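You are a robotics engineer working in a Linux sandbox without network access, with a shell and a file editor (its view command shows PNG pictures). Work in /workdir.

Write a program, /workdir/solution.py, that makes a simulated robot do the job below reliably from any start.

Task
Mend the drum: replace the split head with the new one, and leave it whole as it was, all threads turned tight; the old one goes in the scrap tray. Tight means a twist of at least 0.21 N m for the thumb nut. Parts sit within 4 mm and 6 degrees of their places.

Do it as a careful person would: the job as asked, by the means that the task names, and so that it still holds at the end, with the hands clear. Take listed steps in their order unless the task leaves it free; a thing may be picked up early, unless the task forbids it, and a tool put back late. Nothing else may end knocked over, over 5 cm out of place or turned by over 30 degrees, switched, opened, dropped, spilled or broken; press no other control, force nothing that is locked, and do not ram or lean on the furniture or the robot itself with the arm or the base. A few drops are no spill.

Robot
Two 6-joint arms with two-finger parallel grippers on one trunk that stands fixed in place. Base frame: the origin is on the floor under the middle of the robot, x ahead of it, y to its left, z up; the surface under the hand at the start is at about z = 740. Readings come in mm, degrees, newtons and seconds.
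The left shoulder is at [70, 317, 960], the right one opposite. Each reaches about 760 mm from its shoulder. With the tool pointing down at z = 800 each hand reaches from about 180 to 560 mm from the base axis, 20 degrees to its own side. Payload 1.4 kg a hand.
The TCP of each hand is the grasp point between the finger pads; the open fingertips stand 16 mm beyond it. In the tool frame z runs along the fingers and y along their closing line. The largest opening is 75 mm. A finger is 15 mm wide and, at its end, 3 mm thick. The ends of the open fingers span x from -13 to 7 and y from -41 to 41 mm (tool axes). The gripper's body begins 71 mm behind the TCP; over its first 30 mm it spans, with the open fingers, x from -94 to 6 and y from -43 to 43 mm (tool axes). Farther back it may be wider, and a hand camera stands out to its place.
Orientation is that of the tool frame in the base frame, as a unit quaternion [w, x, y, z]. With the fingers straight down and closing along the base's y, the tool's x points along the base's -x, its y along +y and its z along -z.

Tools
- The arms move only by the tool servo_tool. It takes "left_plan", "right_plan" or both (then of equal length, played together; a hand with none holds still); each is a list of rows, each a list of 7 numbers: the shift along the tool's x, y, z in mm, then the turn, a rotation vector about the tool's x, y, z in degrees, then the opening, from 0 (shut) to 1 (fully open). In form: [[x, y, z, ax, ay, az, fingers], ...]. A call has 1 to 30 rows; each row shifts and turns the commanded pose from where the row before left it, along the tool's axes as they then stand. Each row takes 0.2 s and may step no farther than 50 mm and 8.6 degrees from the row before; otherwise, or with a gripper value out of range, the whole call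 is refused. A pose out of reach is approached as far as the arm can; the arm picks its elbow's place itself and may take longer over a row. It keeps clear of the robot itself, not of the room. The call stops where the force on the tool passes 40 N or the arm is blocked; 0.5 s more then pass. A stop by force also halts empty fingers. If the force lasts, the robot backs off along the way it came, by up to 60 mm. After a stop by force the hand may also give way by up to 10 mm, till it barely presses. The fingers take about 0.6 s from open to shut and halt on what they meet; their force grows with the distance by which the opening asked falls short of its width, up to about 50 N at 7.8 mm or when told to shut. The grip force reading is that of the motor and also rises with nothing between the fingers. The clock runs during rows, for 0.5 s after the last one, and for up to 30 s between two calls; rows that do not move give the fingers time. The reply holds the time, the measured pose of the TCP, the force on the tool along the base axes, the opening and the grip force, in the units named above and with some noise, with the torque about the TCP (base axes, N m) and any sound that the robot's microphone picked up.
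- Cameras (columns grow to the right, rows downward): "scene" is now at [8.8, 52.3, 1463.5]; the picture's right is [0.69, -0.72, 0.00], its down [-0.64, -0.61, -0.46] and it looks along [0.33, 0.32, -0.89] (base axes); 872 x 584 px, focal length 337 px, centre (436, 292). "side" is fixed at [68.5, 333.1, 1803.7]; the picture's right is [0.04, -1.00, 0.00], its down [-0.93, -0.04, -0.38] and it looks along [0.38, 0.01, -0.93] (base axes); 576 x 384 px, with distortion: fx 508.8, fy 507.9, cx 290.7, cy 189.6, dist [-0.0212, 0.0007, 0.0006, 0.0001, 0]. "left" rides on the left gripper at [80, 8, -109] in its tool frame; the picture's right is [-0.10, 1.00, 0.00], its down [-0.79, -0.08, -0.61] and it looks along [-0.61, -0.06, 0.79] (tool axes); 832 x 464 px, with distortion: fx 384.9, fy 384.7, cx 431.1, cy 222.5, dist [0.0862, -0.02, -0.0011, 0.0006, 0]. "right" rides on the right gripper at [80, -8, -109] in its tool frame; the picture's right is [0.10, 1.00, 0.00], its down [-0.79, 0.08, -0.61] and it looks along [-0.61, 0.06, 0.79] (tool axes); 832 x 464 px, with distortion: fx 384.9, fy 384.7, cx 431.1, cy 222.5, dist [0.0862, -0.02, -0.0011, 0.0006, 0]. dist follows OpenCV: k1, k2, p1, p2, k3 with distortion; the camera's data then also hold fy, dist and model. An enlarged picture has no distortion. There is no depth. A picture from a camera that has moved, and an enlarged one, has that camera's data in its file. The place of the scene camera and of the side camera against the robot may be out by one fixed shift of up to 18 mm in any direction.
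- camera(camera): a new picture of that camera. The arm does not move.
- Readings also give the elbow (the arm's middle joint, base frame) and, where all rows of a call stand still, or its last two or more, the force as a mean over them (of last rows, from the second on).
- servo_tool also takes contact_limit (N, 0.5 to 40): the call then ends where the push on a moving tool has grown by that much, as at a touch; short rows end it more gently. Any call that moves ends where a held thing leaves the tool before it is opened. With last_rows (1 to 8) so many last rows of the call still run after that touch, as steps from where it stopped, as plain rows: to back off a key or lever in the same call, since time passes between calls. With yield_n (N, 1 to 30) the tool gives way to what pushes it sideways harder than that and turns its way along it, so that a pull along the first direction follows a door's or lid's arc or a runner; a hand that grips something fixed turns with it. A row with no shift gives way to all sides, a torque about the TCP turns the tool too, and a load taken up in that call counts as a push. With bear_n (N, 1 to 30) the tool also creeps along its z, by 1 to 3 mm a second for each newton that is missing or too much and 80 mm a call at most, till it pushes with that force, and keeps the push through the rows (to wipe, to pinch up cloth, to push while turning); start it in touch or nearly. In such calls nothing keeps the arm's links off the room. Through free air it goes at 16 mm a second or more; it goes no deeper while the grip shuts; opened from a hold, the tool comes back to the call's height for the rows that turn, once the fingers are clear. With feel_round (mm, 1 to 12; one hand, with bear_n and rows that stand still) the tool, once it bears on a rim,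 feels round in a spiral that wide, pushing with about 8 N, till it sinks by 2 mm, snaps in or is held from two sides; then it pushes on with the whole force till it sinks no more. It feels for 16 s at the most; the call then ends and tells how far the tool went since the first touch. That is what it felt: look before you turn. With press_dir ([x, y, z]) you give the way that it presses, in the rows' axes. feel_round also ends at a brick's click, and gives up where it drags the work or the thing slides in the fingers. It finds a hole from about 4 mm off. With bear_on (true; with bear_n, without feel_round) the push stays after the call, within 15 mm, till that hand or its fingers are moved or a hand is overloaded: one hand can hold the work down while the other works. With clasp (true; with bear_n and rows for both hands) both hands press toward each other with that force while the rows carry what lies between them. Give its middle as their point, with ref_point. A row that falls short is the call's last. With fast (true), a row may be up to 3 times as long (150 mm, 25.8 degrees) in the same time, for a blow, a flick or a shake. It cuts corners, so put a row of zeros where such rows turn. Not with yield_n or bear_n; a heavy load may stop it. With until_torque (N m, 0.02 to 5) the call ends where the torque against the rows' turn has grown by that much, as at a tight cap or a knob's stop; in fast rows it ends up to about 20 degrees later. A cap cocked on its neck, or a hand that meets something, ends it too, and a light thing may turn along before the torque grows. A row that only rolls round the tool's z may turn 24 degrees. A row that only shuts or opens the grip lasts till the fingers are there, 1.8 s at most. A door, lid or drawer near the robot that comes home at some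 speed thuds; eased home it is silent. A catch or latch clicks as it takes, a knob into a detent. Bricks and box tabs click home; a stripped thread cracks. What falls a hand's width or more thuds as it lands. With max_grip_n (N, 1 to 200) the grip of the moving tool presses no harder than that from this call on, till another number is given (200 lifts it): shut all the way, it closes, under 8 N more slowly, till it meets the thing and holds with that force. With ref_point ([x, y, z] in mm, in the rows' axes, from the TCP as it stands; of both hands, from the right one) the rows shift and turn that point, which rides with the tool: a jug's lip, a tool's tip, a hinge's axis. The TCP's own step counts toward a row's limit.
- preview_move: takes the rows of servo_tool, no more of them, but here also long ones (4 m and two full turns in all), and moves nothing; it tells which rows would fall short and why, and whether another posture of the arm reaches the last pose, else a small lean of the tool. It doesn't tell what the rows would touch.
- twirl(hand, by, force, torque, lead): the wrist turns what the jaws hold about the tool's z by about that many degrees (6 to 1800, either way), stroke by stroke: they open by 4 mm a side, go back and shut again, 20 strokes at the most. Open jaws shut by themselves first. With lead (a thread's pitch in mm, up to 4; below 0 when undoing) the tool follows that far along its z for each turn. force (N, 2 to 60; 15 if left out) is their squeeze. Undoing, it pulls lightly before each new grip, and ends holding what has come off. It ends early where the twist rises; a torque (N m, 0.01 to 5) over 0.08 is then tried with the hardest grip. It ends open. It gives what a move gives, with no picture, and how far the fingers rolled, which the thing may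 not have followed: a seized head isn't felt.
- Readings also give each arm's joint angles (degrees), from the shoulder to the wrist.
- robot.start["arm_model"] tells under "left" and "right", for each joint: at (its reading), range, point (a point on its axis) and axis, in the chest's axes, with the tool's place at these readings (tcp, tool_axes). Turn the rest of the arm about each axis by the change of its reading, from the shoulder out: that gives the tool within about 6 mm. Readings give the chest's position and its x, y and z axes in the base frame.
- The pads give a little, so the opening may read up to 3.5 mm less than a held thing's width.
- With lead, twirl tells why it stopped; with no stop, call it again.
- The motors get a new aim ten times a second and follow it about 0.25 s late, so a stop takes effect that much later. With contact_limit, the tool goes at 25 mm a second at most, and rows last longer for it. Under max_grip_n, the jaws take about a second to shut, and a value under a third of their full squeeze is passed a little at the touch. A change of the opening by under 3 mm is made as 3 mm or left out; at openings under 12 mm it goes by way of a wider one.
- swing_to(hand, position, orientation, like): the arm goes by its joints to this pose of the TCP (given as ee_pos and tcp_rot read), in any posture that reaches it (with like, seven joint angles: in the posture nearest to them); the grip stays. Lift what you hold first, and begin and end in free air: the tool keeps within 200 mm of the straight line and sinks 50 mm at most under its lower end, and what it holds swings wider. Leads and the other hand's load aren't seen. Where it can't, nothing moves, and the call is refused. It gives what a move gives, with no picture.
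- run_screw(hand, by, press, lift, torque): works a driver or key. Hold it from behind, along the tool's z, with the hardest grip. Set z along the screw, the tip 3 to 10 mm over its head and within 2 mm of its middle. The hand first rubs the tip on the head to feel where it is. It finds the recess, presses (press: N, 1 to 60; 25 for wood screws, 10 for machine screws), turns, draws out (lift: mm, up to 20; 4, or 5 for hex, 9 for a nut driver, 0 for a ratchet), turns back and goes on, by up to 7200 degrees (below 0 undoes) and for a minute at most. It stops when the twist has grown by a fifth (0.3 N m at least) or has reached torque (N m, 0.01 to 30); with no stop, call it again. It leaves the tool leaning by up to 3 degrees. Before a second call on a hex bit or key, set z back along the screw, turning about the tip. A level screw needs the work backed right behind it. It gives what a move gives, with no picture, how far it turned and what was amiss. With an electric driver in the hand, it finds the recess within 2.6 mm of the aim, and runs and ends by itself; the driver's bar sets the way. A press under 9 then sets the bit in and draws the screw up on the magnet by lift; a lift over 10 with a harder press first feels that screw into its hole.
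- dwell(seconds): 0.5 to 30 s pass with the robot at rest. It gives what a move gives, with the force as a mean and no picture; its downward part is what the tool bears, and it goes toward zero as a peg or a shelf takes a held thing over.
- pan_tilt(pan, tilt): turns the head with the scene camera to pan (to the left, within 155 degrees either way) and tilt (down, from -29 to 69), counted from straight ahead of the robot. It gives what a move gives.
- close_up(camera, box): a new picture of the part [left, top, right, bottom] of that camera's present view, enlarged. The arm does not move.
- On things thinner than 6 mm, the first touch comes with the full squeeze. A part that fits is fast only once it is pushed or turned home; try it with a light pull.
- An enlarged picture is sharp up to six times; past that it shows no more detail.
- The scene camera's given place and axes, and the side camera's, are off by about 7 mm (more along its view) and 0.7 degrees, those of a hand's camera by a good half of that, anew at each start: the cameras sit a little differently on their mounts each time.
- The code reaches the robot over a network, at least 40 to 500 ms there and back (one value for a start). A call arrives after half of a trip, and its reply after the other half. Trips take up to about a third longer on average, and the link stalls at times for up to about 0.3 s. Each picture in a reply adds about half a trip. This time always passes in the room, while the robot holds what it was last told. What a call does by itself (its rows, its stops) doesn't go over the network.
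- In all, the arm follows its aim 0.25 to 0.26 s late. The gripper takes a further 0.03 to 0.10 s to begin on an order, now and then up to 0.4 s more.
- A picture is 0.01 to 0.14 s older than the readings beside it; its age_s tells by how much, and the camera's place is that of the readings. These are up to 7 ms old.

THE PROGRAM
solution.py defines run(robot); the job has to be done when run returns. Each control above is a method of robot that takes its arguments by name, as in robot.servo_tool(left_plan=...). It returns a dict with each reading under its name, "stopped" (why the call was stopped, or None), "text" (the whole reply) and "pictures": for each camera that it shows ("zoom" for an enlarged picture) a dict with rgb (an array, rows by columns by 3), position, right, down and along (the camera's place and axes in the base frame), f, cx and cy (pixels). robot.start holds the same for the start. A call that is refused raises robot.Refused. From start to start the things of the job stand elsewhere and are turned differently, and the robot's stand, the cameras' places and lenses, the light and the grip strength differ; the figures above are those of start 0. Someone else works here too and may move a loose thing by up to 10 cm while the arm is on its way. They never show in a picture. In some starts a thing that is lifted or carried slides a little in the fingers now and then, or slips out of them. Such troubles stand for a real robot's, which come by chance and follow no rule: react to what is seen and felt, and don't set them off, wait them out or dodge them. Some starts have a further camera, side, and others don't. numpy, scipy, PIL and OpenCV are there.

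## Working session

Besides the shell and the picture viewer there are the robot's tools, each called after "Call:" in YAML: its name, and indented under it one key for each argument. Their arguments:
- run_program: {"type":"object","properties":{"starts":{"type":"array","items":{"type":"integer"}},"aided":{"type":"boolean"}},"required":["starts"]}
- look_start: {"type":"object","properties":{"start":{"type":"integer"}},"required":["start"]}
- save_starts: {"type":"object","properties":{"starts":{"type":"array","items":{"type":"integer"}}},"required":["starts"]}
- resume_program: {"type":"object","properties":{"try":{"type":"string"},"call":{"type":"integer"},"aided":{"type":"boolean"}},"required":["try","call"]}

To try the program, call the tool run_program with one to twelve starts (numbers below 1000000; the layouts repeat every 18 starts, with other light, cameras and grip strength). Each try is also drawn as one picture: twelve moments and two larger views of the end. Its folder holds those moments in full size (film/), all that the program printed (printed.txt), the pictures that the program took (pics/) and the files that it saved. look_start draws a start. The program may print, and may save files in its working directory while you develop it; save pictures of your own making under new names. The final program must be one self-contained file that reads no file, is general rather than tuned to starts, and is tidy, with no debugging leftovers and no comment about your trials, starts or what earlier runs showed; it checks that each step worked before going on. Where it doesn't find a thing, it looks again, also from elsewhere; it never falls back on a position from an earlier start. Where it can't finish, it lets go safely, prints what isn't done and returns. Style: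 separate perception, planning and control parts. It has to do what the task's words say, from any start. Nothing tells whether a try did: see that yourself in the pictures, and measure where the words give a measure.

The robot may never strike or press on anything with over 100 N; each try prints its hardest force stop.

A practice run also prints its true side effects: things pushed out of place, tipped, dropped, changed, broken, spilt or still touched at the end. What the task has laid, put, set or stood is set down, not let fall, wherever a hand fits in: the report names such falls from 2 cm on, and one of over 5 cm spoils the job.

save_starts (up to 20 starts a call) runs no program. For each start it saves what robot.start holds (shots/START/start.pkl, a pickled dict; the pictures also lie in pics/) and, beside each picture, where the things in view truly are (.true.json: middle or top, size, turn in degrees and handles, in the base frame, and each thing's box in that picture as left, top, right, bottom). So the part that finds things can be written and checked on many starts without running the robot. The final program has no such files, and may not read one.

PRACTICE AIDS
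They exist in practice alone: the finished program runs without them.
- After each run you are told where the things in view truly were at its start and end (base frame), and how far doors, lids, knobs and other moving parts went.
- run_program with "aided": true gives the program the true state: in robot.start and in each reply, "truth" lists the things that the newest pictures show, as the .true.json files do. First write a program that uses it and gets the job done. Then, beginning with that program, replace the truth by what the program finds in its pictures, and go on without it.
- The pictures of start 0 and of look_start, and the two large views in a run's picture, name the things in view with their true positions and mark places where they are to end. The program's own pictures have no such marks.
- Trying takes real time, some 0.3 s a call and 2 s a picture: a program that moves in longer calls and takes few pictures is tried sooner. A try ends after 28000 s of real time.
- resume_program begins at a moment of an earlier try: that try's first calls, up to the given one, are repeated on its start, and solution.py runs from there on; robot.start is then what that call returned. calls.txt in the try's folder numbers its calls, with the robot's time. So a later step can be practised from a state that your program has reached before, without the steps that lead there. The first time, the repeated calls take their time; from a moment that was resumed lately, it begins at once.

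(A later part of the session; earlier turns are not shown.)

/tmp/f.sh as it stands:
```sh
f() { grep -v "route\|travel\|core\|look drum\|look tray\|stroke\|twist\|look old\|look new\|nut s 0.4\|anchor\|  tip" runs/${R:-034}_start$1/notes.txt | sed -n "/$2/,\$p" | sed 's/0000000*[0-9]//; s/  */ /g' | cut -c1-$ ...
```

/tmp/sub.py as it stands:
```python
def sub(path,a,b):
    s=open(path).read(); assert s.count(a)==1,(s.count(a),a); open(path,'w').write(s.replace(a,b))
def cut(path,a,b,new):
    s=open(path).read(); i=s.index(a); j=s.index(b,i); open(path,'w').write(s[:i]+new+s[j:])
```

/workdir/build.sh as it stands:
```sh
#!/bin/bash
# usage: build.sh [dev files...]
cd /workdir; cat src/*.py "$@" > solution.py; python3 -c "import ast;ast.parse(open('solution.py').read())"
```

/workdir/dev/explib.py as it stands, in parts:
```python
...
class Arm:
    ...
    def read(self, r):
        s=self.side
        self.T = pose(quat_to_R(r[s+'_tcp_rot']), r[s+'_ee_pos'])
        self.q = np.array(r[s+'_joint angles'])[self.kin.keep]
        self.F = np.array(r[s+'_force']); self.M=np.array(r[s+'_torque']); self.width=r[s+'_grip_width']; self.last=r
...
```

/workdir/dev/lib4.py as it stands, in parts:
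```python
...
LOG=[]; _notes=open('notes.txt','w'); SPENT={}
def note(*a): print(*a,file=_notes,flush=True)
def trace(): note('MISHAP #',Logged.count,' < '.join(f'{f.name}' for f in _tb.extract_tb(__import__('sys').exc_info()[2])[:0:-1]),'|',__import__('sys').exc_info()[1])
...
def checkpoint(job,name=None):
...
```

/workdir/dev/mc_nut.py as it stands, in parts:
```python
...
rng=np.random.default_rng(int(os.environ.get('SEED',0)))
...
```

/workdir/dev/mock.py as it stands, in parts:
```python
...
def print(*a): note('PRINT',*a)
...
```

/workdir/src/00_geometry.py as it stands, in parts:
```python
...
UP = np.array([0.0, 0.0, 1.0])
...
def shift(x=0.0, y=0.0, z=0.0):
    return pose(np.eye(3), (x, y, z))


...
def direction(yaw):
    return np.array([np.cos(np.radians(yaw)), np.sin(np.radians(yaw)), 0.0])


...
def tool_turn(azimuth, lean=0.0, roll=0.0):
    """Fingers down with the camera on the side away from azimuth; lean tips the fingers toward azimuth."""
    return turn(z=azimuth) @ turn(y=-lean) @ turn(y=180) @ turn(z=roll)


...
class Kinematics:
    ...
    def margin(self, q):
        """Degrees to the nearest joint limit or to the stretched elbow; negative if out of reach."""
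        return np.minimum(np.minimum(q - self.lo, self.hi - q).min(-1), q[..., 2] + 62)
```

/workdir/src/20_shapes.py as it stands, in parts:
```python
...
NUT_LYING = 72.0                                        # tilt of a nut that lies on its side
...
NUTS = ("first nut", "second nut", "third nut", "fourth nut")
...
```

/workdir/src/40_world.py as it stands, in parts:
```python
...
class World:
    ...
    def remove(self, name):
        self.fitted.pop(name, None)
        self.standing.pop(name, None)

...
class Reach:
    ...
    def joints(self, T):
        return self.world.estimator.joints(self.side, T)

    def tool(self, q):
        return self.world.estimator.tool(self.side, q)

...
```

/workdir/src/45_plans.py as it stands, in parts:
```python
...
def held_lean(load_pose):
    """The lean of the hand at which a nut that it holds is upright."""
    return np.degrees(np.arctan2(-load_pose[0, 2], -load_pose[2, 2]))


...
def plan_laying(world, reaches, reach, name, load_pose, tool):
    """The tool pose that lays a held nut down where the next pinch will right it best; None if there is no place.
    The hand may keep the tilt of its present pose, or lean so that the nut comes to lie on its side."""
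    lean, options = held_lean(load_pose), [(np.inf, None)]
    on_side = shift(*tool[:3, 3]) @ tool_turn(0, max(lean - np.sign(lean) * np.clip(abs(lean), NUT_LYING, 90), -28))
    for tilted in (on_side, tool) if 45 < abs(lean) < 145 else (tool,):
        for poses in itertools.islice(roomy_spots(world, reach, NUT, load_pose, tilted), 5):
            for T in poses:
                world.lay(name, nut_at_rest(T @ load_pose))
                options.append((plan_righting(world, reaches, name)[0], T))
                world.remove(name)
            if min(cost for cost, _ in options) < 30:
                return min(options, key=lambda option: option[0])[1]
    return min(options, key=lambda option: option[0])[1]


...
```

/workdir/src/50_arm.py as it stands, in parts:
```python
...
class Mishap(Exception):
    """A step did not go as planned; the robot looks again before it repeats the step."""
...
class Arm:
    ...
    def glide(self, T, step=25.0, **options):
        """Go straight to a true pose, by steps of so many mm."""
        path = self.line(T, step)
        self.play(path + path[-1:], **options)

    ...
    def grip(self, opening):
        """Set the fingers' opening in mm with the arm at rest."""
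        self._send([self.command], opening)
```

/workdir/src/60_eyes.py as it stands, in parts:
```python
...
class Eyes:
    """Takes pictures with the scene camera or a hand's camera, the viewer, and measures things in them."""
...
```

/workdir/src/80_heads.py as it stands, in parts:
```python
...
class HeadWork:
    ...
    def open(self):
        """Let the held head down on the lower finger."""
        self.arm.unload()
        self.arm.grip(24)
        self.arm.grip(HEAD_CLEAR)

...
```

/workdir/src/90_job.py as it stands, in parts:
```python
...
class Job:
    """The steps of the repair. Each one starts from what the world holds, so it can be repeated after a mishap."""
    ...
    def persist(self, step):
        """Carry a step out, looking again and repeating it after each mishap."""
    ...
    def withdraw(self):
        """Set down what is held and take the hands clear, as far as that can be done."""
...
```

```bash
cd /workdir && head -12 /tmp/mc_6_10.txt | cut -c1-160; timeout 550 python3 dev/mc_nut.py 12 12 13 14 15 16 17 2>&1 | cut -c1-200; sed -n '/^def tool_turn/,/^def axis_rot/p' src/00_geometry.py
```

```text
PICK first nut right 45 15 20.3 False 90 tilt 72
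MISHAP needed < lay_down < righting < fetch < <lambda> there is no place for the first nut
MISHAP needed < lay_down < set_down < fetch < <lambda> there is no place for the first nut
MISHAP needed < lay_down < set_down < fetch < <lambda> there is no place for the first nut
MISHAP needed < lay_down < set_down < fetch < <lambda> there is no place for the first nut
MISHAP needed < lay_down < set_down < fetch < <lambda> there is no place for the first nut
MISHAP needed < lay_down < set_down < fetch < <lambda> there is no place for the first nut
MISHAP needed < lay_down < set_down < fetch < <lambda> there is no place for the first nut
MISHAP needed < lay_down < set_down < fetch < <lambda> there is no place for the first nut
MISHAP needed < lay_down < set_down < fetch < <lambda> there is no place for the first nut
12: s1 l2 l3 u4 s1 l3 l3 u4 s1 l2 l3 u3
13: s1 l3 l3 u3 s1 l3 l3 u3 s1 l2 l3 u3
14: s2 l3 l3 u4 s1 l3 l3 u3 s2 l3 l3 u3
15: s1 l3 l3 u3 s2 l2 l3 u3 s1 l3 l3 u4
16: s1 l2 l3 u3 s2 l3 l3 u3 s1 l2 l2 u3
17: s2 l2 l2 u3 s1 l2 l2 u3 s1 l3 l3 u4
def tool_turn(azimuth, lean=0.0, roll=0.0):
    """Fingers down with the camera on the side away from azimuth; lean tips the fingers toward azimuth."""
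    return turn(z=azimuth) @ turn(y=-lean) @ turn(y=180) @ turn(z=roll)


def axis_rot(axis, angle):
```

```bash
cd /workdir && cat > /tmp/e3.py <<'EOF'
exec(open('/tmp/sub.py').read())
cut('src/45_plans.py','    The hand may keep the tilt of its present pose','        for poses in itertools.islice(roomy_spots','''    The hand may lean so that the nut comes to lie on its side, keep the tilt of its present pose, or point down."""
    lean, options, here = held_lean(load_pose), [(np.inf, None)], shift(*tool[:3, 3])
    on_side = here @ tool_turn(0, max(lean - np.sign(lean) * np.clip(abs(lean), NUT_LYING, 90), -28))
    for tilted in [on_side] * bool(45 < abs(lean) < 145) + [tool, here @ tool_turn(0, 10)]:
''')
EOF
python3 /tmp/e3.py && timeout 300 python3 dev/mc_nut.py 12 0 1 2 3 4 5 6 | cut -c1-200
cat > dev/x_drop.py <<'EOF'
def main(robot):
    """development only: lets parts fall just after they are lifted, to practise the recovery"""
    job=Job(robot); rng=np.random.default_rng(int(abs(robot.start['right_ee_pos'][0])*10)+SEED)
    kind=int(rng.integers(2)) if KIND is None else KIND; note('KIND',kind); todo=[]
    check=Eyes.check_load
    def check_load(self,arm,pic=None):
        check(self,arm,pic)
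        caller=__import__('sys')._getframe(1).f_code.co_name
        if arm.load in todo and caller in ('take','lift','lift_off','pick_up'):
            todo.remove(arm.load); opening=arm.opening; nut=arm.load in NUTS
            move=rng.uniform(0,30 if nut else 12)*direction(rng.uniform(0,360))+rng.uniform(-12,15)*UP
            if arm.kin.margin(arm.joints(shift(*move)@arm.tool))>2: arm.glide(shift(*move)@arm.tool,8)
            note('DROP',arm.load,move)
            try:
                arm.grip(arm.width+(10 if nut else 25)); robot.dwell(seconds=1); arm.grip(opening)
            except Mishap: pass
            if arm.gripping and not nut:
                arm.grip(45); arm.glide(arm.tool@shift(z=-25),12); arm.grip(opening)
            raise Mishap('dropped on purpose')
    Eyes.check_load=check_load
    plan=PLANS[kind](rng)
    try:
        for k in range(max(plan)+1):
            todo[:]=plan.get(k,[]); checkpoint(job); job.persist(job.steps[0][1]); del job.steps[0]
        print('ok',kind)
    except Unfinished as e: print('FAILED',kind,k,e); note('FAILED',kind,k,e)
    job.withdraw()
KIND=None; SEED=0
PLANS=[lambda r:{2:['hoop']*2,3:['old head'],4:['new head']},
       lambda r:{1:[NUTS[i] for i in r.permutation(4)[:3]],2:['hoop']*2,3:['old head']}]
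EOF
sed -i 's/^def note(\*a): print(\*a,file=_notes,flush=True)/def note(*a): _print(*a,file=_notes,flush=True)\n_print=print\ndef print(*a):\n    if not str(a[0]).startswith("Trying again"): _print(*a)/' dev/lib4.py; bash build.sh dev/lib4.py dev/x_drop.py
```

```text
0: s1 l3 l3 u3 s1 l3 l3 u3 s1 l3 l3 u3
1: s1 l3 l2 u3 s1 l3 l3 u3 s2 l2 l2 u3
2: s1 l3 l3 u4 s3 l3 l3 u3 s1 l3 l3 u3
3: s1 l3 l3 u2 s1 l4 l3 u3 s1 l2 l3 u2
4: s1 l3 l3 u3 s1 l3 l3 u3 s1 l2 l2 u4
5: s1 l2 l3 u3 s1 l3 l3 u3 s1 l2 l3 u4
```

Call:
run_program:
  starts: [120,121,122,123,124,125,126,127,128,129,130,131]
  aided: true

```text
start 120: the program ran to its end; ended at 913 s after 572 calls; force stops 0; side effects: none; picture: runs/035_start120/film.png
truly, at the start (base frame, mm): new head middle [703.0, 87.0, 779.0], turned -151.0 degrees; drum hoop middle [417.0, 7.0, 821.0], turned -135.0 degrees; thumb nut middle [417.0, -92.0, 831.0], turned -135.0 degrees; thumb nut middle [516.0, 7.0, 831.0], turned -135.0 degrees; thumb nut middle [417.0, 106.0, 831.0], turned -135.0 degrees; thumb nut middle [318.0, 7.0, 831.0], turned -135.0 degrees; split head middle [417.0, 7.0, 809.0], turned -135.0 degrees; scrap tray top [247.0, -248.0, 744.0], turned -139.0 degrees; small drum shell middle [417.0, 7.0, 783.0], turned -135.0 degrees; scrap tray middle [247.0, -248.0, 755.0], turned -139.0 degrees; leaflet middle [592.0, -331.0, 873.0], turned -134.0 degrees
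truly, at the end (base frame, mm): new head middle [703.0, 87.0, 779.0], turned -151.0 degrees; drum hoop middle [410.0, -6.0, 834.0], turned -129.0 degrees; thumb nut middle [456.0, -199.0, 758.0], turned -115.0 degrees; thumb nut middle [551.0, 76.0, 758.0], turned -159.0 degrees; thumb nut middle [467.0, 158.0, 758.0], turned -128.0 degrees; thumb nut middle [357.0, 133.0, 758.0], turned -34.0 degrees; split head middle [422.0, -13.0, 809.0], turned -132.0 degrees; scrap tray top [247.0, -248.0, 744.0], turned -139.0 degrees; scrap tray middle [247.0, -248.0, 755.0], turned -139.0 degrees
FAILED 0 2 no arm can take the hoop

start 121: the program ran to its end; ended at 960 s after 574 calls; force stops 0; side effects: none; picture: runs/035_start121/film.png
truly, at the start (base frame, mm): new head middle [722.0, 194.0, 779.0], turned -140.0 degrees; drum hoop middle [417.0, 7.0, 821.0], turned -135.0 degrees; thumb nut middle [417.0, -92.0, 831.0], turned -135.0 degrees; thumb nut middle [516.0, 7.0, 831.0], turned -135.0 degrees; thumb nut middle [417.0, 106.0, 831.0], turned -135.0 degrees; thumb nut middle [318.0, 7.0, 831.0], turned -135.0 degrees; split head middle [417.0, 7.0, 809.0], turned -135.0 degrees; scrap tray top [225.0, -284.0, 744.0], turned -132.0 degrees; scrap tray middle [225.0, -284.0, 755.0], turned -132.0 degrees; small drum shell middle [417.0, 7.0, 783.0], turned -135.0 degrees
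truly, at the end (base frame, mm): new head middle [722.0, 194.0, 779.0], turned -140.0 degrees; drum hoop middle [405.0, 13.0, 834.0], turned -131.0 degrees; thumb nut middle [458.0, -188.0, 758.0], turned -127.0 degrees; thumb nut middle [595.0, 38.0, 758.0], turned -129.0 degrees; thumb nut middle [321.0, -114.0, 758.0], turned 112.0 degrees; thumb nut middle [285.0, -55.0, 758.0], turned 161.0 degrees; split head middle [417.0, 6.0, 809.0], turned -132.0 degrees; scrap tray top [225.0, -284.0, 744.0], turned -132.0 degrees; scrap tray middle [225.0, -284.0, 755.0], turned -132.0 degrees
FAILED 0 2 no arm can take the hoop

start 122: the program ran to its end; ended at 1001 s after 564 calls; force stops 0; side effects: none; picture: runs/035_start122/film.png
truly, at the start (base frame, mm): new head middle [648.0, 164.0, 779.0], turned -116.0 degrees; drum hoop middle [417.0, 7.0, 821.0], turned -135.0 degrees; thumb nut middle [417.0, -92.0, 831.0], turned -135.0 degrees; thumb nut middle [516.0, 7.0, 831.0], turned -135.0 degrees; thumb nut middle [417.0, 106.0, 831.0], turned -135.0 degrees; thumb nut middle [318.0, 7.0, 831.0], turned -135.0 degrees; split head middle [417.0, 7.0, 809.0], turned -135.0 degrees; scrap tray top [327.0, -246.0, 744.0], turned -127.0 degrees; small drum shell middle [417.0, 7.0, 783.0], turned -135.0 degrees; scrap tray middle [327.0, -246.0, 755.0], turned -127.0 degrees; leaflet middle [609.0, -318.0, 873.0], turned -136.0 degrees
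truly, at the end (base frame, mm): new head middle [648.0, 164.0, 779.0], turned -116.0 degrees; drum hoop middle [417.0, 12.0, 838.0], turned -139.0 degrees; thumb nut middle [482.0, -138.0, 758.0], turned 162.0 degrees; thumb nut middle [496.0, 135.0, 758.0], turned -155.0 degrees; thumb nut middle [517.0, 196.0, 758.0], turned -42.0 degrees; thumb nut middle [258.0, -53.0, 758.0], turned -125.0 degrees; split head middle [415.0, 3.0, 809.0], turned -138.0 degrees; scrap tray top [327.0, -246.0, 744.0], turned -127.0 degrees
FAILED 0 2 no arm can take the hoop

start 123: the program ran to its end; ended at 1080 s after 549 calls; force stops 0; side effects: none; picture: runs/035_start123/film.png
truly, at the start (base frame, mm): new head middle [669.0, 97.0, 779.0], turned -127.0 degrees; drum hoop middle [417.0, 7.0, 821.0], turned -135.0 degrees; thumb nut middle [417.0, -92.0, 831.0], turned -135.0 degrees; thumb nut middle [516.0, 7.0, 831.0], turned -135.0 degrees; thumb nut middle [417.0, 106.0, 831.0], turned -135.0 degrees; thumb nut middle [318.0, 7.0, 831.0], turned -135.0 degrees; split head middle [417.0, 7.0, 809.0], turned -135.0 degrees; scrap tray top [249.0, -262.0, 744.0], turned -125.0 degrees; small drum shell middle [417.0, 7.0, 783.0], turned -135.0 degrees; scrap tray middle [249.0, -262.0, 755.0], turned -125.0 degrees
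truly, at the end (base frame, mm): new head middle [669.0, 97.0, 779.0], turned -127.0 degrees; drum hoop middle [409.0, -5.0, 834.0], turned -140.0 degrees; thumb nut middle [497.0, -153.0, 758.0], turned -95.0 degrees; thumb nut middle [588.0, -22.0, 758.0], turned -129.0 degrees; thumb nut middle [524.0, 111.0, 758.0], turned -25.0 degrees; thumb nut middle [313.0, -89.0, 758.0], turned -147.0 degrees; split head middle [417.0, 2.0, 809.0], turned -138.0 degrees; scrap tray top [249.0, -262.0, 744.0], turned -125.0 degrees; scrap tray middle [249.0, -262.0, 755.0], turned -125.0 degrees
FAILED 0 2 no arm can take the hoop

start 124: the program ran to its end; ended at 572 s after 280 calls; force stops 0; side effects: wd nut on the floor; picture: runs/035_start124/film.png
truly, at the start (base frame, mm): new head middle [711.0, 149.0, 779.0], turned -158.0 degrees; drum hoop middle [417.0, 7.0, 821.0], turned -135.0 degrees; thumb nut middle [417.0, -92.0, 831.0], turned -135.0 degrees; thumb nut middle [516.0, 7.0, 831.0], turned -135.0 degrees; thumb nut middle [417.0, 106.0, 831.0], turned -135.0 degrees; thumb nut middle [318.0, 7.0, 831.0], turned -135.0 degrees; split head middle [417.0, 7.0, 809.0], turned -135.0 degrees; scrap tray top [313.0, -261.0, 744.0], turned -133.0 degrees; scrap tray middle [313.0, -261.0, 755.0], turned -133.0 degrees; small drum shell middle [417.0, 7.0, 783.0], turned -135.0 degrees; leaflet middle [668.0, -307.0, 873.0], turned -133.0 degrees
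truly, at the end (base frame, mm): new head middle [711.0, 149.0, 779.0], turned -158.0 degrees; drum hoop middle [418.0, 8.0, 821.0], turned -134.0 degrees; thumb nut middle [419.0, -91.0, 831.0], turned -134.0 degrees; thumb nut middle [599.0, 30.0, 758.0], turned -131.0 degrees; thumb nut middle [575.0, 300.0, 12.0], turned 79.0 degrees; thumb nut middle [319.0, 7.0, 831.0], turned -134.0 degrees; split head middle [418.0, 8.0, 809.0], turned -134.0 degrees; scrap tray top [313.0, -261.0, 744.0], turned -133.0 degrees; scrap tray middle [313.0, -261.0, 755.0], turned -133.0 degrees
FAILED 1 1 the second nut is not found any more

start 125: the program ran to its end; ended at 1011 s after 523 calls; force stops 0; side effects: none; picture: runs/035_start125/film.png
truly, at the start (base frame, mm): new head middle [685.0, 50.0, 779.0], turned -103.0 degrees; drum hoop middle [382.0, -99.0, 821.0], turned -135.0 degrees; thumb nut middle [382.0, -198.0, 831.0], turned -135.0 degrees; thumb nut middle [481.0, -99.0, 831.0], turned -135.0 degrees; thumb nut middle [382.0, 0.0, 831.0], turned -135.0 degrees; thumb nut middle [283.0, -99.0, 831.0], turned -135.0 degrees; split head middle [382.0, -99.0, 809.0], turned -135.0 degrees; scrap tray top [230.0, -413.0, 744.0], turned -140.0 degrees; scrap tray middle [230.0, -413.0, 755.0], turned -140.0 degrees; small drum shell middle [382.0, -99.0, 783.0], turned -135.0 degrees; leaflet middle [689.0, -321.0, 873.0], turned -136.0 degrees
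truly, at the end (base frame, mm): new head middle [685.0, 50.0, 779.0], turned -103.0 degrees; drum hoop middle [386.0, -94.0, 838.0], turned -127.0 degrees; thumb nut middle [332.0, -237.0, 758.0], turned 160.0 degrees; thumb nut middle [536.0, -130.0, 758.0], turned 172.0 degrees; thumb nut middle [521.0, -191.0, 758.0], turned -94.0 degrees; thumb nut middle [458.0, -236.0, 758.0], turned -145.0 degrees; split head middle [385.0, -102.0, 809.0], turned -129.0 degrees; scrap tray top [230.0, -413.0, 744.0], turned -140.0 degrees; scrap tray middle [230.0, -413.0, 755.0], turned -140.0 degrees
FAILED 0 2 no arm can take the hoop

start 126: the program ran to its end; ended at 561 s after 309 calls; force stops 0; side effects: none; picture: runs/035_start126/film.png
truly, at the start (base frame, mm): new head middle [545.0, 660.0, 779.0], turned -63.0 degrees; drum hoop middle [390.0, 350.0, 821.0], turned -90.0 degrees; thumb nut middle [460.0, 280.0, 831.0], turned -90.0 degrees; thumb nut middle [460.0, 420.0, 831.0], turned -90.0 degrees; thumb nut middle [320.0, 420.0, 831.0], turned -90.0 degrees; thumb nut middle [320.0, 280.0, 831.0], turned -90.0 degrees; split head middle [390.0, 350.0, 809.0], turned -90.0 degrees; scrap tray top [451.0, 56.0, 744.0], turned -92.0 degrees; small drum shell middle [390.0, 350.0, 783.0], turned -90.0 degrees; scrap tray middle [451.0, 56.0, 755.0], turned -92.0 degrees; head rest middle [545.0, 660.0, 762.0], turned -63.0 degrees
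truly, at the end (base frame, mm): new head middle [545.0, 660.0, 779.0], turned -63.0 degrees; drum hoop middle [390.0, 355.0, 821.0], turned -92.0 degrees; thumb nut middle [458.0, 282.0, 831.0], turned -92.0 degrees; thumb nut middle [441.0, 519.0, 758.0], turned -79.0 degrees; thumb nut middle [541.0, 576.0, 754.0], turned -21.0 degrees; thumb nut middle [318.0, 288.0, 831.0], turned -92.0 degrees; split head middle [390.0, 355.0, 809.0], turned -92.0 degrees; scrap tray top [451.0, 56.0, 744.0], turned -92.0 degrees; small drum shell middle [390.0, 355.0, 783.0], turned -92.0 degrees
FAILED 1 1 the second nut is out of reach

start 127: the program ran to its end; ended at 1062 s after 614 calls; force stops 0; side effects: none; picture: runs/035_start127/film.png
truly, at the start (base frame, mm): new head middle [609.0, 120.0, 779.0], turned -131.0 degrees; drum hoop middle [417.0, 7.0, 821.0], turned -135.0 degrees; thumb nut middle [417.0, -92.0, 831.0], turned -135.0 degrees; thumb nut middle [516.0, 7.0, 831.0], turned -135.0 degrees; thumb nut middle [417.0, 106.0, 831.0], turned -135.0 degrees; thumb nut middle [318.0, 7.0, 831.0], turned -135.0 degrees; split head middle [417.0, 7.0, 809.0], turned -135.0 degrees; scrap tray top [258.0, -286.0, 744.0], turned -137.0 degrees; scrap tray middle [258.0, -286.0, 755.0], turned -137.0 degrees; small drum shell middle [417.0, 7.0, 783.0], turned -135.0 degrees
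truly, at the end (base frame, mm): new head middle [609.0, 120.0, 779.0], turned -131.0 degrees; drum hoop middle [421.0, 3.0, 821.0], turned -136.0 degrees; thumb nut middle [471.0, 156.0, 758.0], turned -3.0 degrees; thumb nut middle [592.0, -22.0, 758.0], turned -124.0 degrees; thumb nut middle [330.0, -104.0, 758.0], turned 89.0 degrees; thumb nut middle [376.0, 1.0, 832.0], turned -94.0 degrees; split head middle [421.0, 3.0, 809.0], turned -136.0 degrees; scrap tray top [258.0, -286.0, 744.0], turned -137.0 degrees; scrap tray middle [258.0, -286.0, 755.0], turned -137.0 degrees
FAILED 1 1 the third nut is out of reach

start 128: the program ran to its end; ended at 530 s after 310 calls; force stops 0; side effects: none; picture: runs/035_start128/film.png
truly, at the start (base frame, mm): new head middle [409.0, 398.0, 779.0], turned -10.0 degrees; drum hoop middle [488.0, 64.0, 821.0], turned -45.0 degrees; thumb nut middle [587.0, 64.0, 831.0], turned -45.0 degrees; thumb nut middle [488.0, 163.0, 831.0], turned -45.0 degrees; thumb nut middle [389.0, 64.0, 831.0], turned -45.0 degrees; thumb nut middle [488.0, -35.0, 831.0], turned -45.0 degrees; split head middle [488.0, 64.0, 809.0], turned -45.0 degrees; scrap tray top [739.0, -88.0, 744.0], turned -42.0 degrees; head rest middle [409.0, 398.0, 762.0], turned -10.0 degrees; small drum shell middle [488.0, 64.0, 783.0], turned -45.0 degrees
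truly, at the end (base frame, mm): new head middle [409.0, 398.0, 779.0], turned -10.0 degrees; drum hoop middle [488.0, 64.0, 821.0], turned -45.0 degrees; thumb nut middle [772.0, 125.0, 758.0], turned -105.0 degrees; thumb nut middle [488.0, 163.0, 831.0], turned -45.0 degrees; thumb nut middle [389.0, 63.0, 831.0], turned -45.0 degrees; thumb nut middle [489.0, -35.0, 831.0], turned -44.0 degrees; split head middle [488.0, 64.0, 809.0], turned -45.0 degrees; scrap tray top [739.0, -88.0, 744.0], turned -42.0 degrees; harmonica middle [-202.0, -739.0, 860.0], turned 125.0 degrees
FAILED 1 1 the first nut is out of reach

start 129: the program ran to its end; ended at 980 s after 575 calls; force stops 0; side effects: none; picture: runs/035_start129/film.png
truly, at the start (base frame, mm): new head middle [689.0, 92.0, 779.0], turned -117.0 degrees; drum hoop middle [417.0, 7.0, 821.0], turned -135.0 degrees; thumb nut middle [417.0, -92.0, 831.0], turned -135.0 degrees; thumb nut middle [516.0, 7.0, 831.0], turned -135.0 degrees; thumb nut middle [417.0, 106.0, 831.0], turned -135.0 degrees; thumb nut middle [318.0, 7.0, 831.0], turned -135.0 degrees; split head middle [417.0, 7.0, 809.0], turned -135.0 degrees; scrap tray top [243.0, -276.0, 744.0], turned -144.0 degrees; small drum shell middle [417.0, 7.0, 783.0], turned -135.0 degrees; scrap tray middle [243.0, -276.0, 755.0], turned -144.0 degrees
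truly, at the end (base frame, mm): new head middle [689.0, 92.0, 779.0], turned -117.0 degrees; drum hoop middle [409.0, 18.0, 838.0], turned -139.0 degrees; thumb nut middle [463.0, -188.0, 758.0], turned -124.0 degrees; thumb nut middle [538.0, 97.0, 758.0], turned -147.0 degrees; thumb nut middle [474.0, 158.0, 758.0], turned -125.0 degrees; thumb nut middle [333.0, -106.0, 758.0], turned 161.0 degrees; split head middle [421.0, 6.0, 809.0], turned -137.0 degrees; scrap tray top [243.0, -276.0, 744.0], turned -144.0 degrees; scrap tray middle [243.0, -276.0, 755.0], turned -144.0 degrees
FAILED 0 2 no arm can take the hoop

start 130: the program ran to its end; ended at 1268 s after 727 calls; force stops 0; side effects: none; picture: runs/035_start130/film.png
truly, at the start (base frame, mm): new head middle [641.0, 64.0, 779.0], turned -154.0 degrees; drum hoop middle [382.0, -28.0, 821.0], turned -135.0 degrees; thumb nut middle [382.0, -127.0, 831.0], turned -135.0 degrees; thumb nut middle [481.0, -28.0, 831.0], turned -135.0 degrees; thumb nut middle [382.0, 71.0, 831.0], turned -135.0 degrees; thumb nut middle [283.0, -28.0, 831.0], turned -135.0 degrees; split head middle [382.0, -28.0, 809.0], turned -135.0 degrees; scrap tray top [262.0, -305.0, 744.0], turned -161.0 degrees; small drum shell middle [382.0, -28.0, 783.0], turned -135.0 degrees; scrap tray middle [262.0, -305.0, 755.0], turned -161.0 degrees
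truly, at the end (base frame, mm): new head middle [641.0, 64.0, 779.0], turned -154.0 degrees; drum hoop middle [386.0, -26.0, 827.0], turned -135.0 degrees; thumb nut middle [496.0, -226.0, 758.0], turned 28.0 degrees; thumb nut middle [448.0, -459.0, 758.0], turned -165.0 degrees; thumb nut middle [401.0, 145.0, 758.0], turned -150.0 degrees; thumb nut middle [262.0, -113.0, 758.0], turned -142.0 degrees; split head middle [381.0, -29.0, 809.0], turned -137.0 degrees; scrap tray top [262.0, -305.0, 744.0], turned -161.0 degrees; scrap tray middle [262.0, -305.0, 755.0], turned -161.0 degrees
FAILED 1 2 no arm can take the hoop

start 131: the program ran to its end; ended at 884 s after 520 calls; force stops 0; side effects: none; picture: runs/035_start131/film.png
truly, at the start (base frame, mm): new head middle [682.0, 12.0, 779.0], turned -157.0 degrees; drum hoop middle [346.0, -64.0, 821.0], turned -135.0 degrees; thumb nut middle [346.0, -163.0, 831.0], turned -135.0 degrees; thumb nut middle [445.0, -64.0, 831.0], turned -135.0 degrees; thumb nut middle [346.0, 35.0, 831.0], turned -135.0 degrees; thumb nut middle [247.0, -64.0, 831.0], turned -135.0 degrees; split head middle [346.0, -64.0, 809.0], turned -135.0 degrees; scrap tray top [295.0, -348.0, 744.0], turned -123.0 degrees; scrap tray middle [295.0, -348.0, 755.0], turned -123.0 degrees; small drum shell middle [346.0, -64.0, 783.0], turned -135.0 degrees; leaflet middle [672.0, -327.0, 873.0], turned -136.0 degrees
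truly, at the end (base frame, mm): new head middle [682.0, 12.0, 779.0], turned -157.0 degrees; drum hoop middle [360.0, -64.0, 838.0], turned -130.0 degrees; thumb nut middle [420.0, -195.0, 758.0], turned -142.0 degrees; thumb nut middle [497.0, -152.0, 758.0], turned -145.0 degrees; thumb nut middle [330.0, 103.0, 758.0], turned -28.0 degrees; thumb nut middle [512.0, 281.0, 758.0], turned -77.0 degrees; split head middle [349.0, -64.0, 809.0], turned -132.0 degrees; scrap tray top [295.0, -348.0, 744.0], turned -123.0 degrees; scrap tray middle [295.0, -348.0, 755.0], turned -123.0 degrees
FAILED 0 2 no arm can take the hoop
```

```bash
cd /workdir && . /tmp/f.sh; export R=035; for s in 120 121 122 123 125 129 130 131; do echo "== $s"; f $s "DROP hoop" 400 140 | grep "DROP\|fallen\|fitted" | head -7 | cut -c1-135; done; for s in 124 126 127 128 130; do echo "== $s"; f $s "DROP" 600 140 | grep "DROP\|fallen.*nut\|fitted.*nut\|PICK\|MISHAP" | grep -v purpose | head -9 | cut -c1-135; done
```

```text
== 120
DROP hoop [ 1.02 -3.11 -1.26]
 fitted hoop 464 sup 0.58 n 569 [-11.52 8. 13.46 -2.36 2.56 3.5 ]
 fallen hoop # 465 sup 0.60 n 569 sur 0 est [414.2 -3. 834.6] tilt 4 toward 46 true [410, -6, 834] -129 3
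 fallen hoop # 466 sup 0.58 n 569 sur 2 est [414.5 -3. 834.3] tilt 3 toward 46 true [410, -6, 834] -129 3
 fallen hoop # 481 sup 0.58 n 569 sur 0 est [414.7 -3. 834.3] tilt 3 toward 47 true [410, -6, 834] -129 3
 fallen hoop # 496 sup 0.58 n 569 sur 0 est [414.7 -2.9 834.3] tilt 3 toward 46 true [410, -6, 834] -129 3
 fallen hoop # 511 sup 0.59 n 569 sur 0 est [414.5 -2.9 834.3] tilt 3 toward 47 true [410, -6, 834] -129 3
== 121
DROP hoop [-6.3 -4.99 6.98]
 fitted hoop 459 sup 0.35 n 564 [ 5.23 3.16 -1.44 0.26 -1.84 -0.05]
 fallen hoop # 460 sup 0.56 n 569 sur 2 est [403.5 14. 834.8] tilt 3 toward 47 true [405, 13, 834] -131 3
 fallen hoop # 461 sup 0.54 n 569 sur 0 est [403.5 14.1 834.8] tilt 4 toward 47 true [405, 13, 834] -131 3
 fallen hoop # 477 sup 0.54 n 569 sur 0 est [403.7 14.1 834.7] tilt 3 toward 46 true [405, 13, 834] -131 3
 fallen hoop # 493 sup 0.54 n 569 sur 0 est [403.7 13.9 834.7] tilt 3 toward 47 true [405, 13, 834] -131 3
 fallen hoop # 509 sup 0.54 n 569 sur 0 est [403.7 13.8 834.8] tilt 4 toward 47 true [405, 13, 834] -131 3
== 122
DROP hoop [10.07 0.03 3.52]
 fitted hoop 463 sup 0.59 n 574 [ 1.47 9.43 17.03 0.08 -0.08 -1.53]
 fallen hoop # 464 sup 0.62 n 573 sur 0 est [416.7 12. 838.9] tilt 0 toward 53 true [417, 12, 838] -139 0
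 fallen hoop # 465 sup 0.60 n 573 sur 2 est [417.2 12.1 838.1] tilt 0 toward -123 true [417, 12, 838] -139 0
== 123
DROP hoop [0.77 0.95 5.85]
 fitted hoop 448 sup 0.51 n 569 [-6.73 8.81 13.44 2.41 -2.45 -1.29]
 fallen hoop # 449 sup 0.58 n 569 sur 3 est [403.9 -4. 834.6] tilt 3 toward -46 true [409, -5, 834] -140 4
 fallen hoop # 450 sup 0.57 n 569 sur 0 est [403.9 -4. 834.6] tilt 4 toward -46 true [409, -5, 834] -140 4
 fallen hoop # 464 sup 0.58 n 569 sur 0 est [404.1 -4.1 834.6] tilt 4 toward -47 true [409, -5, 834] -140 4
 fallen hoop # 478 sup 0.58 n 569 sur 0 est [404.1 -4. 834.5] tilt 4 toward -46 true [409, -5, 834] -140 4
 fallen hoop # 492 sup 0.58 n 569 sur 0 est [404.1 -4.1 834.6] tilt 4 toward -47 true [409, -5, 834] -140 4
== 125
DROP hoop [ 8.57 -0.62 -2.53]
 fitted hoop 415 sup 0.57 n 576 [ 8.46 -1.25 18.01 0.41 -0.11 3.05]
 fallen hoop # 416 sup 0.59 n 561 sur 0 est [ 380.1 -101.6 839.5] tilt 1 toward -10 true [386, -94, 838] -127 0
 fallen hoop # 417 sup 0.56 n 561 sur 0 est [ 380.4 -101.7 839.1] tilt 0 toward -7 true [386, -94, 838] -127 0
 fallen hoop # 432 sup 0.57 n 574 sur 0 est [ 380.5 -101.7 839.1] tilt 0 toward -6 true [386, -94, 838] -127 0
 fallen hoop # 447 sup 0.56 n 574 sur 0 est [ 380.5 -101.7 839.1] tilt 0 toward -4 true [386, -94, 838] -127 0
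 fallen hoop # 462 sup 0.56 n 574 sur 0 est [ 380.5 -101.7 839.1] tilt 0 toward -5 true [386, -94, 838] -127 0
== 129
DROP hoop [ 0.07 1.38 -8.66]
 fitted hoop 453 sup 0.39 n 539 [10.3 1.02 1.42 -3.66 -2.52 -0.6 ]
 fallen hoop # 454 sup 0.50 n 567 sur 0 est [397.4 20.3 844.6] tilt 5 toward -175 true [409, 18, 838] -139 0
 fallen hoop # 455 sup 0.40 n 565 sur 0 est [395.8 20.1 847.2] tilt 5 toward -174 true [409, 18, 838] -139 0
 fallen hoop # 472 sup 0.41 n 575 sur 3 est [403. 20.9 840.5] tilt 2 toward 177 true [409, 18, 838] -139 0
 fallen hoop # 489 sup 0.51 n 573 sur 0 est [406. 21. 838.3] tilt 0 toward -89 true [409, 18, 838] -139 0
 fallen hoop # 506 sup 0.51 n 573 sur 0 est [405.8 21. 838.2] tilt 0 toward -89 true [409, 18, 838] -139 0
== 130
DROP hoop [-6.76 1.8 -8.78]
 fitted hoop 605 sup 0.57 n 565 [ 1.45 -1.33 6.74 5.9 3.31 2.65]
 fallen hoop # 606 sup 0.63 n 567 sur 0 est [384.3 -25. 827.1] tilt 7 toward 31 true [386, -26, 827] -135 7
 fallen hoop # 607 sup 0.63 n 567 sur 2 est [384.3 -25. 827.1] tilt 7 toward 31 true [386, -26, 827] -135 7
 fallen hoop # 624 sup 0.63 n 567 sur 0 est [384.2 -25. 827.4] tilt 7 toward 31 true [386, -26, 827] -135 7
 fallen hoop # 641 sup 0.63 n 567 sur 0 est [384.2 -25. 827.4] tilt 7 toward 31 true [386, -26, 827] -135 7
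 fallen hoop # 658 sup 0.63 n 567 sur 0 est [384.3 -25. 827.3] tilt 7 toward 31 true [386, -26, 827] -135 7
== 131
DROP hoop [ 7.45 0.87 -5.52]
 fitted hoop 405 sup 0.51 n 572 [11.54 0.63 17.27 0.31 0.11 2.63]
 fallen hoop # 406 sup 0.55 n 572 sur 0 est [365.8 -62.9 841. ] tilt 6 toward 172 true [360, -64, 838] -130 0
 fallen hoop # 407 sup 0.44 n 572 sur 0 est [363.7 -62.4 844.8] tilt 5 toward 170 true [360, -64, 838] -130 0
 fallen hoop # 423 sup 0.46 n 579 sur 2 est [368.9 -63.4 840. ] tilt 2 toward -175 true [360, -64, 838] -130 0
 fallen hoop # 439 sup 0.46 n 578 sur 0 est [369. -63.4 839.9] tilt 2 toward -179 true [360, -64, 838] -130 0
 fallen hoop # 455 sup 0.46 n 578 sur 0 est [368.9 -63.4 839.9] tilt 2 toward -176 true [360, -64, 838] -130 0
== 124
DROP second nut [3.22 6.82 2.17]
 fitted second nut 258 sup 0.39 n 93 [ -1.44 13.68 -12.23 -1.53 -10.86 0. ]
 fallen second nut # 259 sup 0.42 n 146 sur 0 est [326.2 196.4 771.7] tilt 138 toward -8 true [319, 7, 831] -134 0
 fallen second nut # 261 sup 0.34 n 146 sur 0 est [301. 213.4 771. ] tilt 132 toward 53 true [319, 7, 831] -134 0
 fallen second nut # 262 sup 0.61 n 148 sur 0 est [331.5 552.6 770.3] tilt 134 toward 90 true [575, 300, 12] 79 73
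 fallen second nut # 264 sup 0.41 n 156 sur 0 est [344.2 559.2 772.2] tilt 139 toward 47 true [575, 300, 12] 79 73
 fallen second nut # 267 sup 0.46 n 134 sur 0 est [407.3 277.2 764.1] tilt 96 toward -135 true [575, 300, 12] 79 73
 fallen second nut # 268 sup 0.36 n 156 sur 0 est [416.5 292.9 766.9] tilt 136 toward 4 true [575, 300, 12] 79 73
 fallen second nut # 271 sup 0.49 n 152 sur 0 est [328.4 184.3 756.5] tilt 101 toward -45 true [319, 7, 831] -134 0
== 126
DROP second nut [ 3.95 18.54 -2.54]
 fitted second nut 206 sup 0.34 n 107 [-5.07 16.26 -8.61 2.07 -2.63 0. ]
 fallen second nut # 207 sup 0.37 n 139 sur 0 est [453.7 400.5 833.6] tilt 129 toward 93 true [458, 282, 831] -92 0
 fallen second nut # 208 sup 0.62 n 52 sur 0 est [509.1 442.2 755.8] tilt 74 toward 135 true [441, 519, 758] -79 0
PICK second nut left 345 3 20.3 False 0 tilt 74
 fallen second nut # 211 sup 0.13 n 97 sur 22 est [531.4 433.1 764.4] tilt 71 toward 140 true [441, 519, 758] -79 0
 fallen second nut # 212 sup 0.54 n 40 sur 0 est [508.1 443.3 756.1] tilt 74 toward 136 true [441, 519, 758] -79 0
MISHAP # 215 check_load < check_load < pick_up < righting < stand < remove_nuts | the second nut is not between the fingers
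 fallen second nut # 228 sup 0.43 n 144 sur 0 est [535.2 559.8 771.6] tilt 133 toward -94 true [541, 576, 754] -21 90
== 127
DROP fourth nut [ 7.96 14.59 12.19]
 fitted fourth nut 255 sup 0.38 n 121 [ -5.04 -19.5 -20.63 -16.15 -0.55 -0. ]
 fallen fourth nut # 256 sup 0.68 n 144 sur 0 est [ 382.7 -150.2 743.5] tilt 70 toward 9 true [379, -141, 752] 108 72
 fallen fourth nut # 257 sup 0.70 n 144 sur 0 est [ 382.4 -150.2 744.2] tilt 70 toward 9 true [379, -141, 752] 108 72
PICK fourth nut left 189 -9 30.7 True 0 tilt 70
 fallen fourth nut # 279 sup 0.64 n 121 sur 7 est [ 379.4 -146.9 753.3] tilt 72 toward 9 true [379, -141, 752] 108 72
 fallen fourth nut # 291 sup 0.66 n 113 sur 1 est [461.8 199.3 754.3] tilt 72 toward 179 true [461, 203, 752] -81 72
PICK fourth nut left 359 45 30.7 True 0 tilt 72
 fallen fourth nut # 294 sup 0.75 n 73 sur 0 est [464. 197.7 753.4] tilt 73 toward -180 true [461, 203, 752] -81 72
== 128
DROP first nut [21.7 -5.41 0.74]
 fitted first nut 231 sup 0.18 n 68 [-14.61 2.67 -6.49 0.27 -3.05 0. ]
 fitted first nut 234 sup 0.24 n 141 [-13.07 -15.72 21.19 -3.7 1.61 -0.03]
 fallen first nut # 237 sup 0.80 n 146 sur 0 est [766.1 122.1 758.9] tilt 179 toward 37 true [772, 125, 758] -105 180
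 fallen first nut # 239 sup 0.79 n 146 sur 0 est [763.2 122.8 758.9] tilt 179 toward 47 true [772, 125, 758] -105 180
MISHAP # 239 needed < pick_up < righting < stand < remove_nuts | the first nut is out of reach
 fallen first nut # 249 sup 0.79 n 146 sur 0 est [763.6 122.5 759. ] tilt 179 toward 47 true [772, 125, 758] -105 180
MISHAP # 249 needed < pick_up < righting < stand < remove_nuts | the first nut is out of reach
 fallen first nut # 259 sup 0.80 n 146 sur 0 est [763.5 122.1 759.3] tilt 179 toward 55 true [772, 125, 758] -105 180
== 130
DROP first nut [ 0.99 -1.61 -6.44]
 fitted first nut 124 sup 0.61 n 111 [ -0.82 -2.52 3.36 14.6 -17.35 0.09]
MISHAP # 159 confirm < let_go < set_down < stand < remove_nuts | the first nut is not seen where it was
 fallen first nut # 170 sup 0.71 n 143 sur 0 est [504.6 89.7 750.7] tilt 60 toward 83 true [507, 90, 754] -24 90
 fallen first nut # 171 sup 0.71 n 145 sur 0 est [503.7 89.5 752.3] tilt 89 toward 66 true [507, 90, 754] -24 90
PICK first nut left 246 21 30.7 True 0 tilt 89
 fallen first nut # 175 sup 0.57 n 112 sur 1 est [502.6 85.7 752.9] tilt 90 toward 66 true [507, 90, 754] -24 90
 fallen first nut # 188 sup 0.69 n 112 sur 0 est [471.6 140. 753. ] tilt 73 toward 120 true [473, 139, 752] 61 72
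PICK first nut left 300 45 30.7 True 0 tilt 73
```

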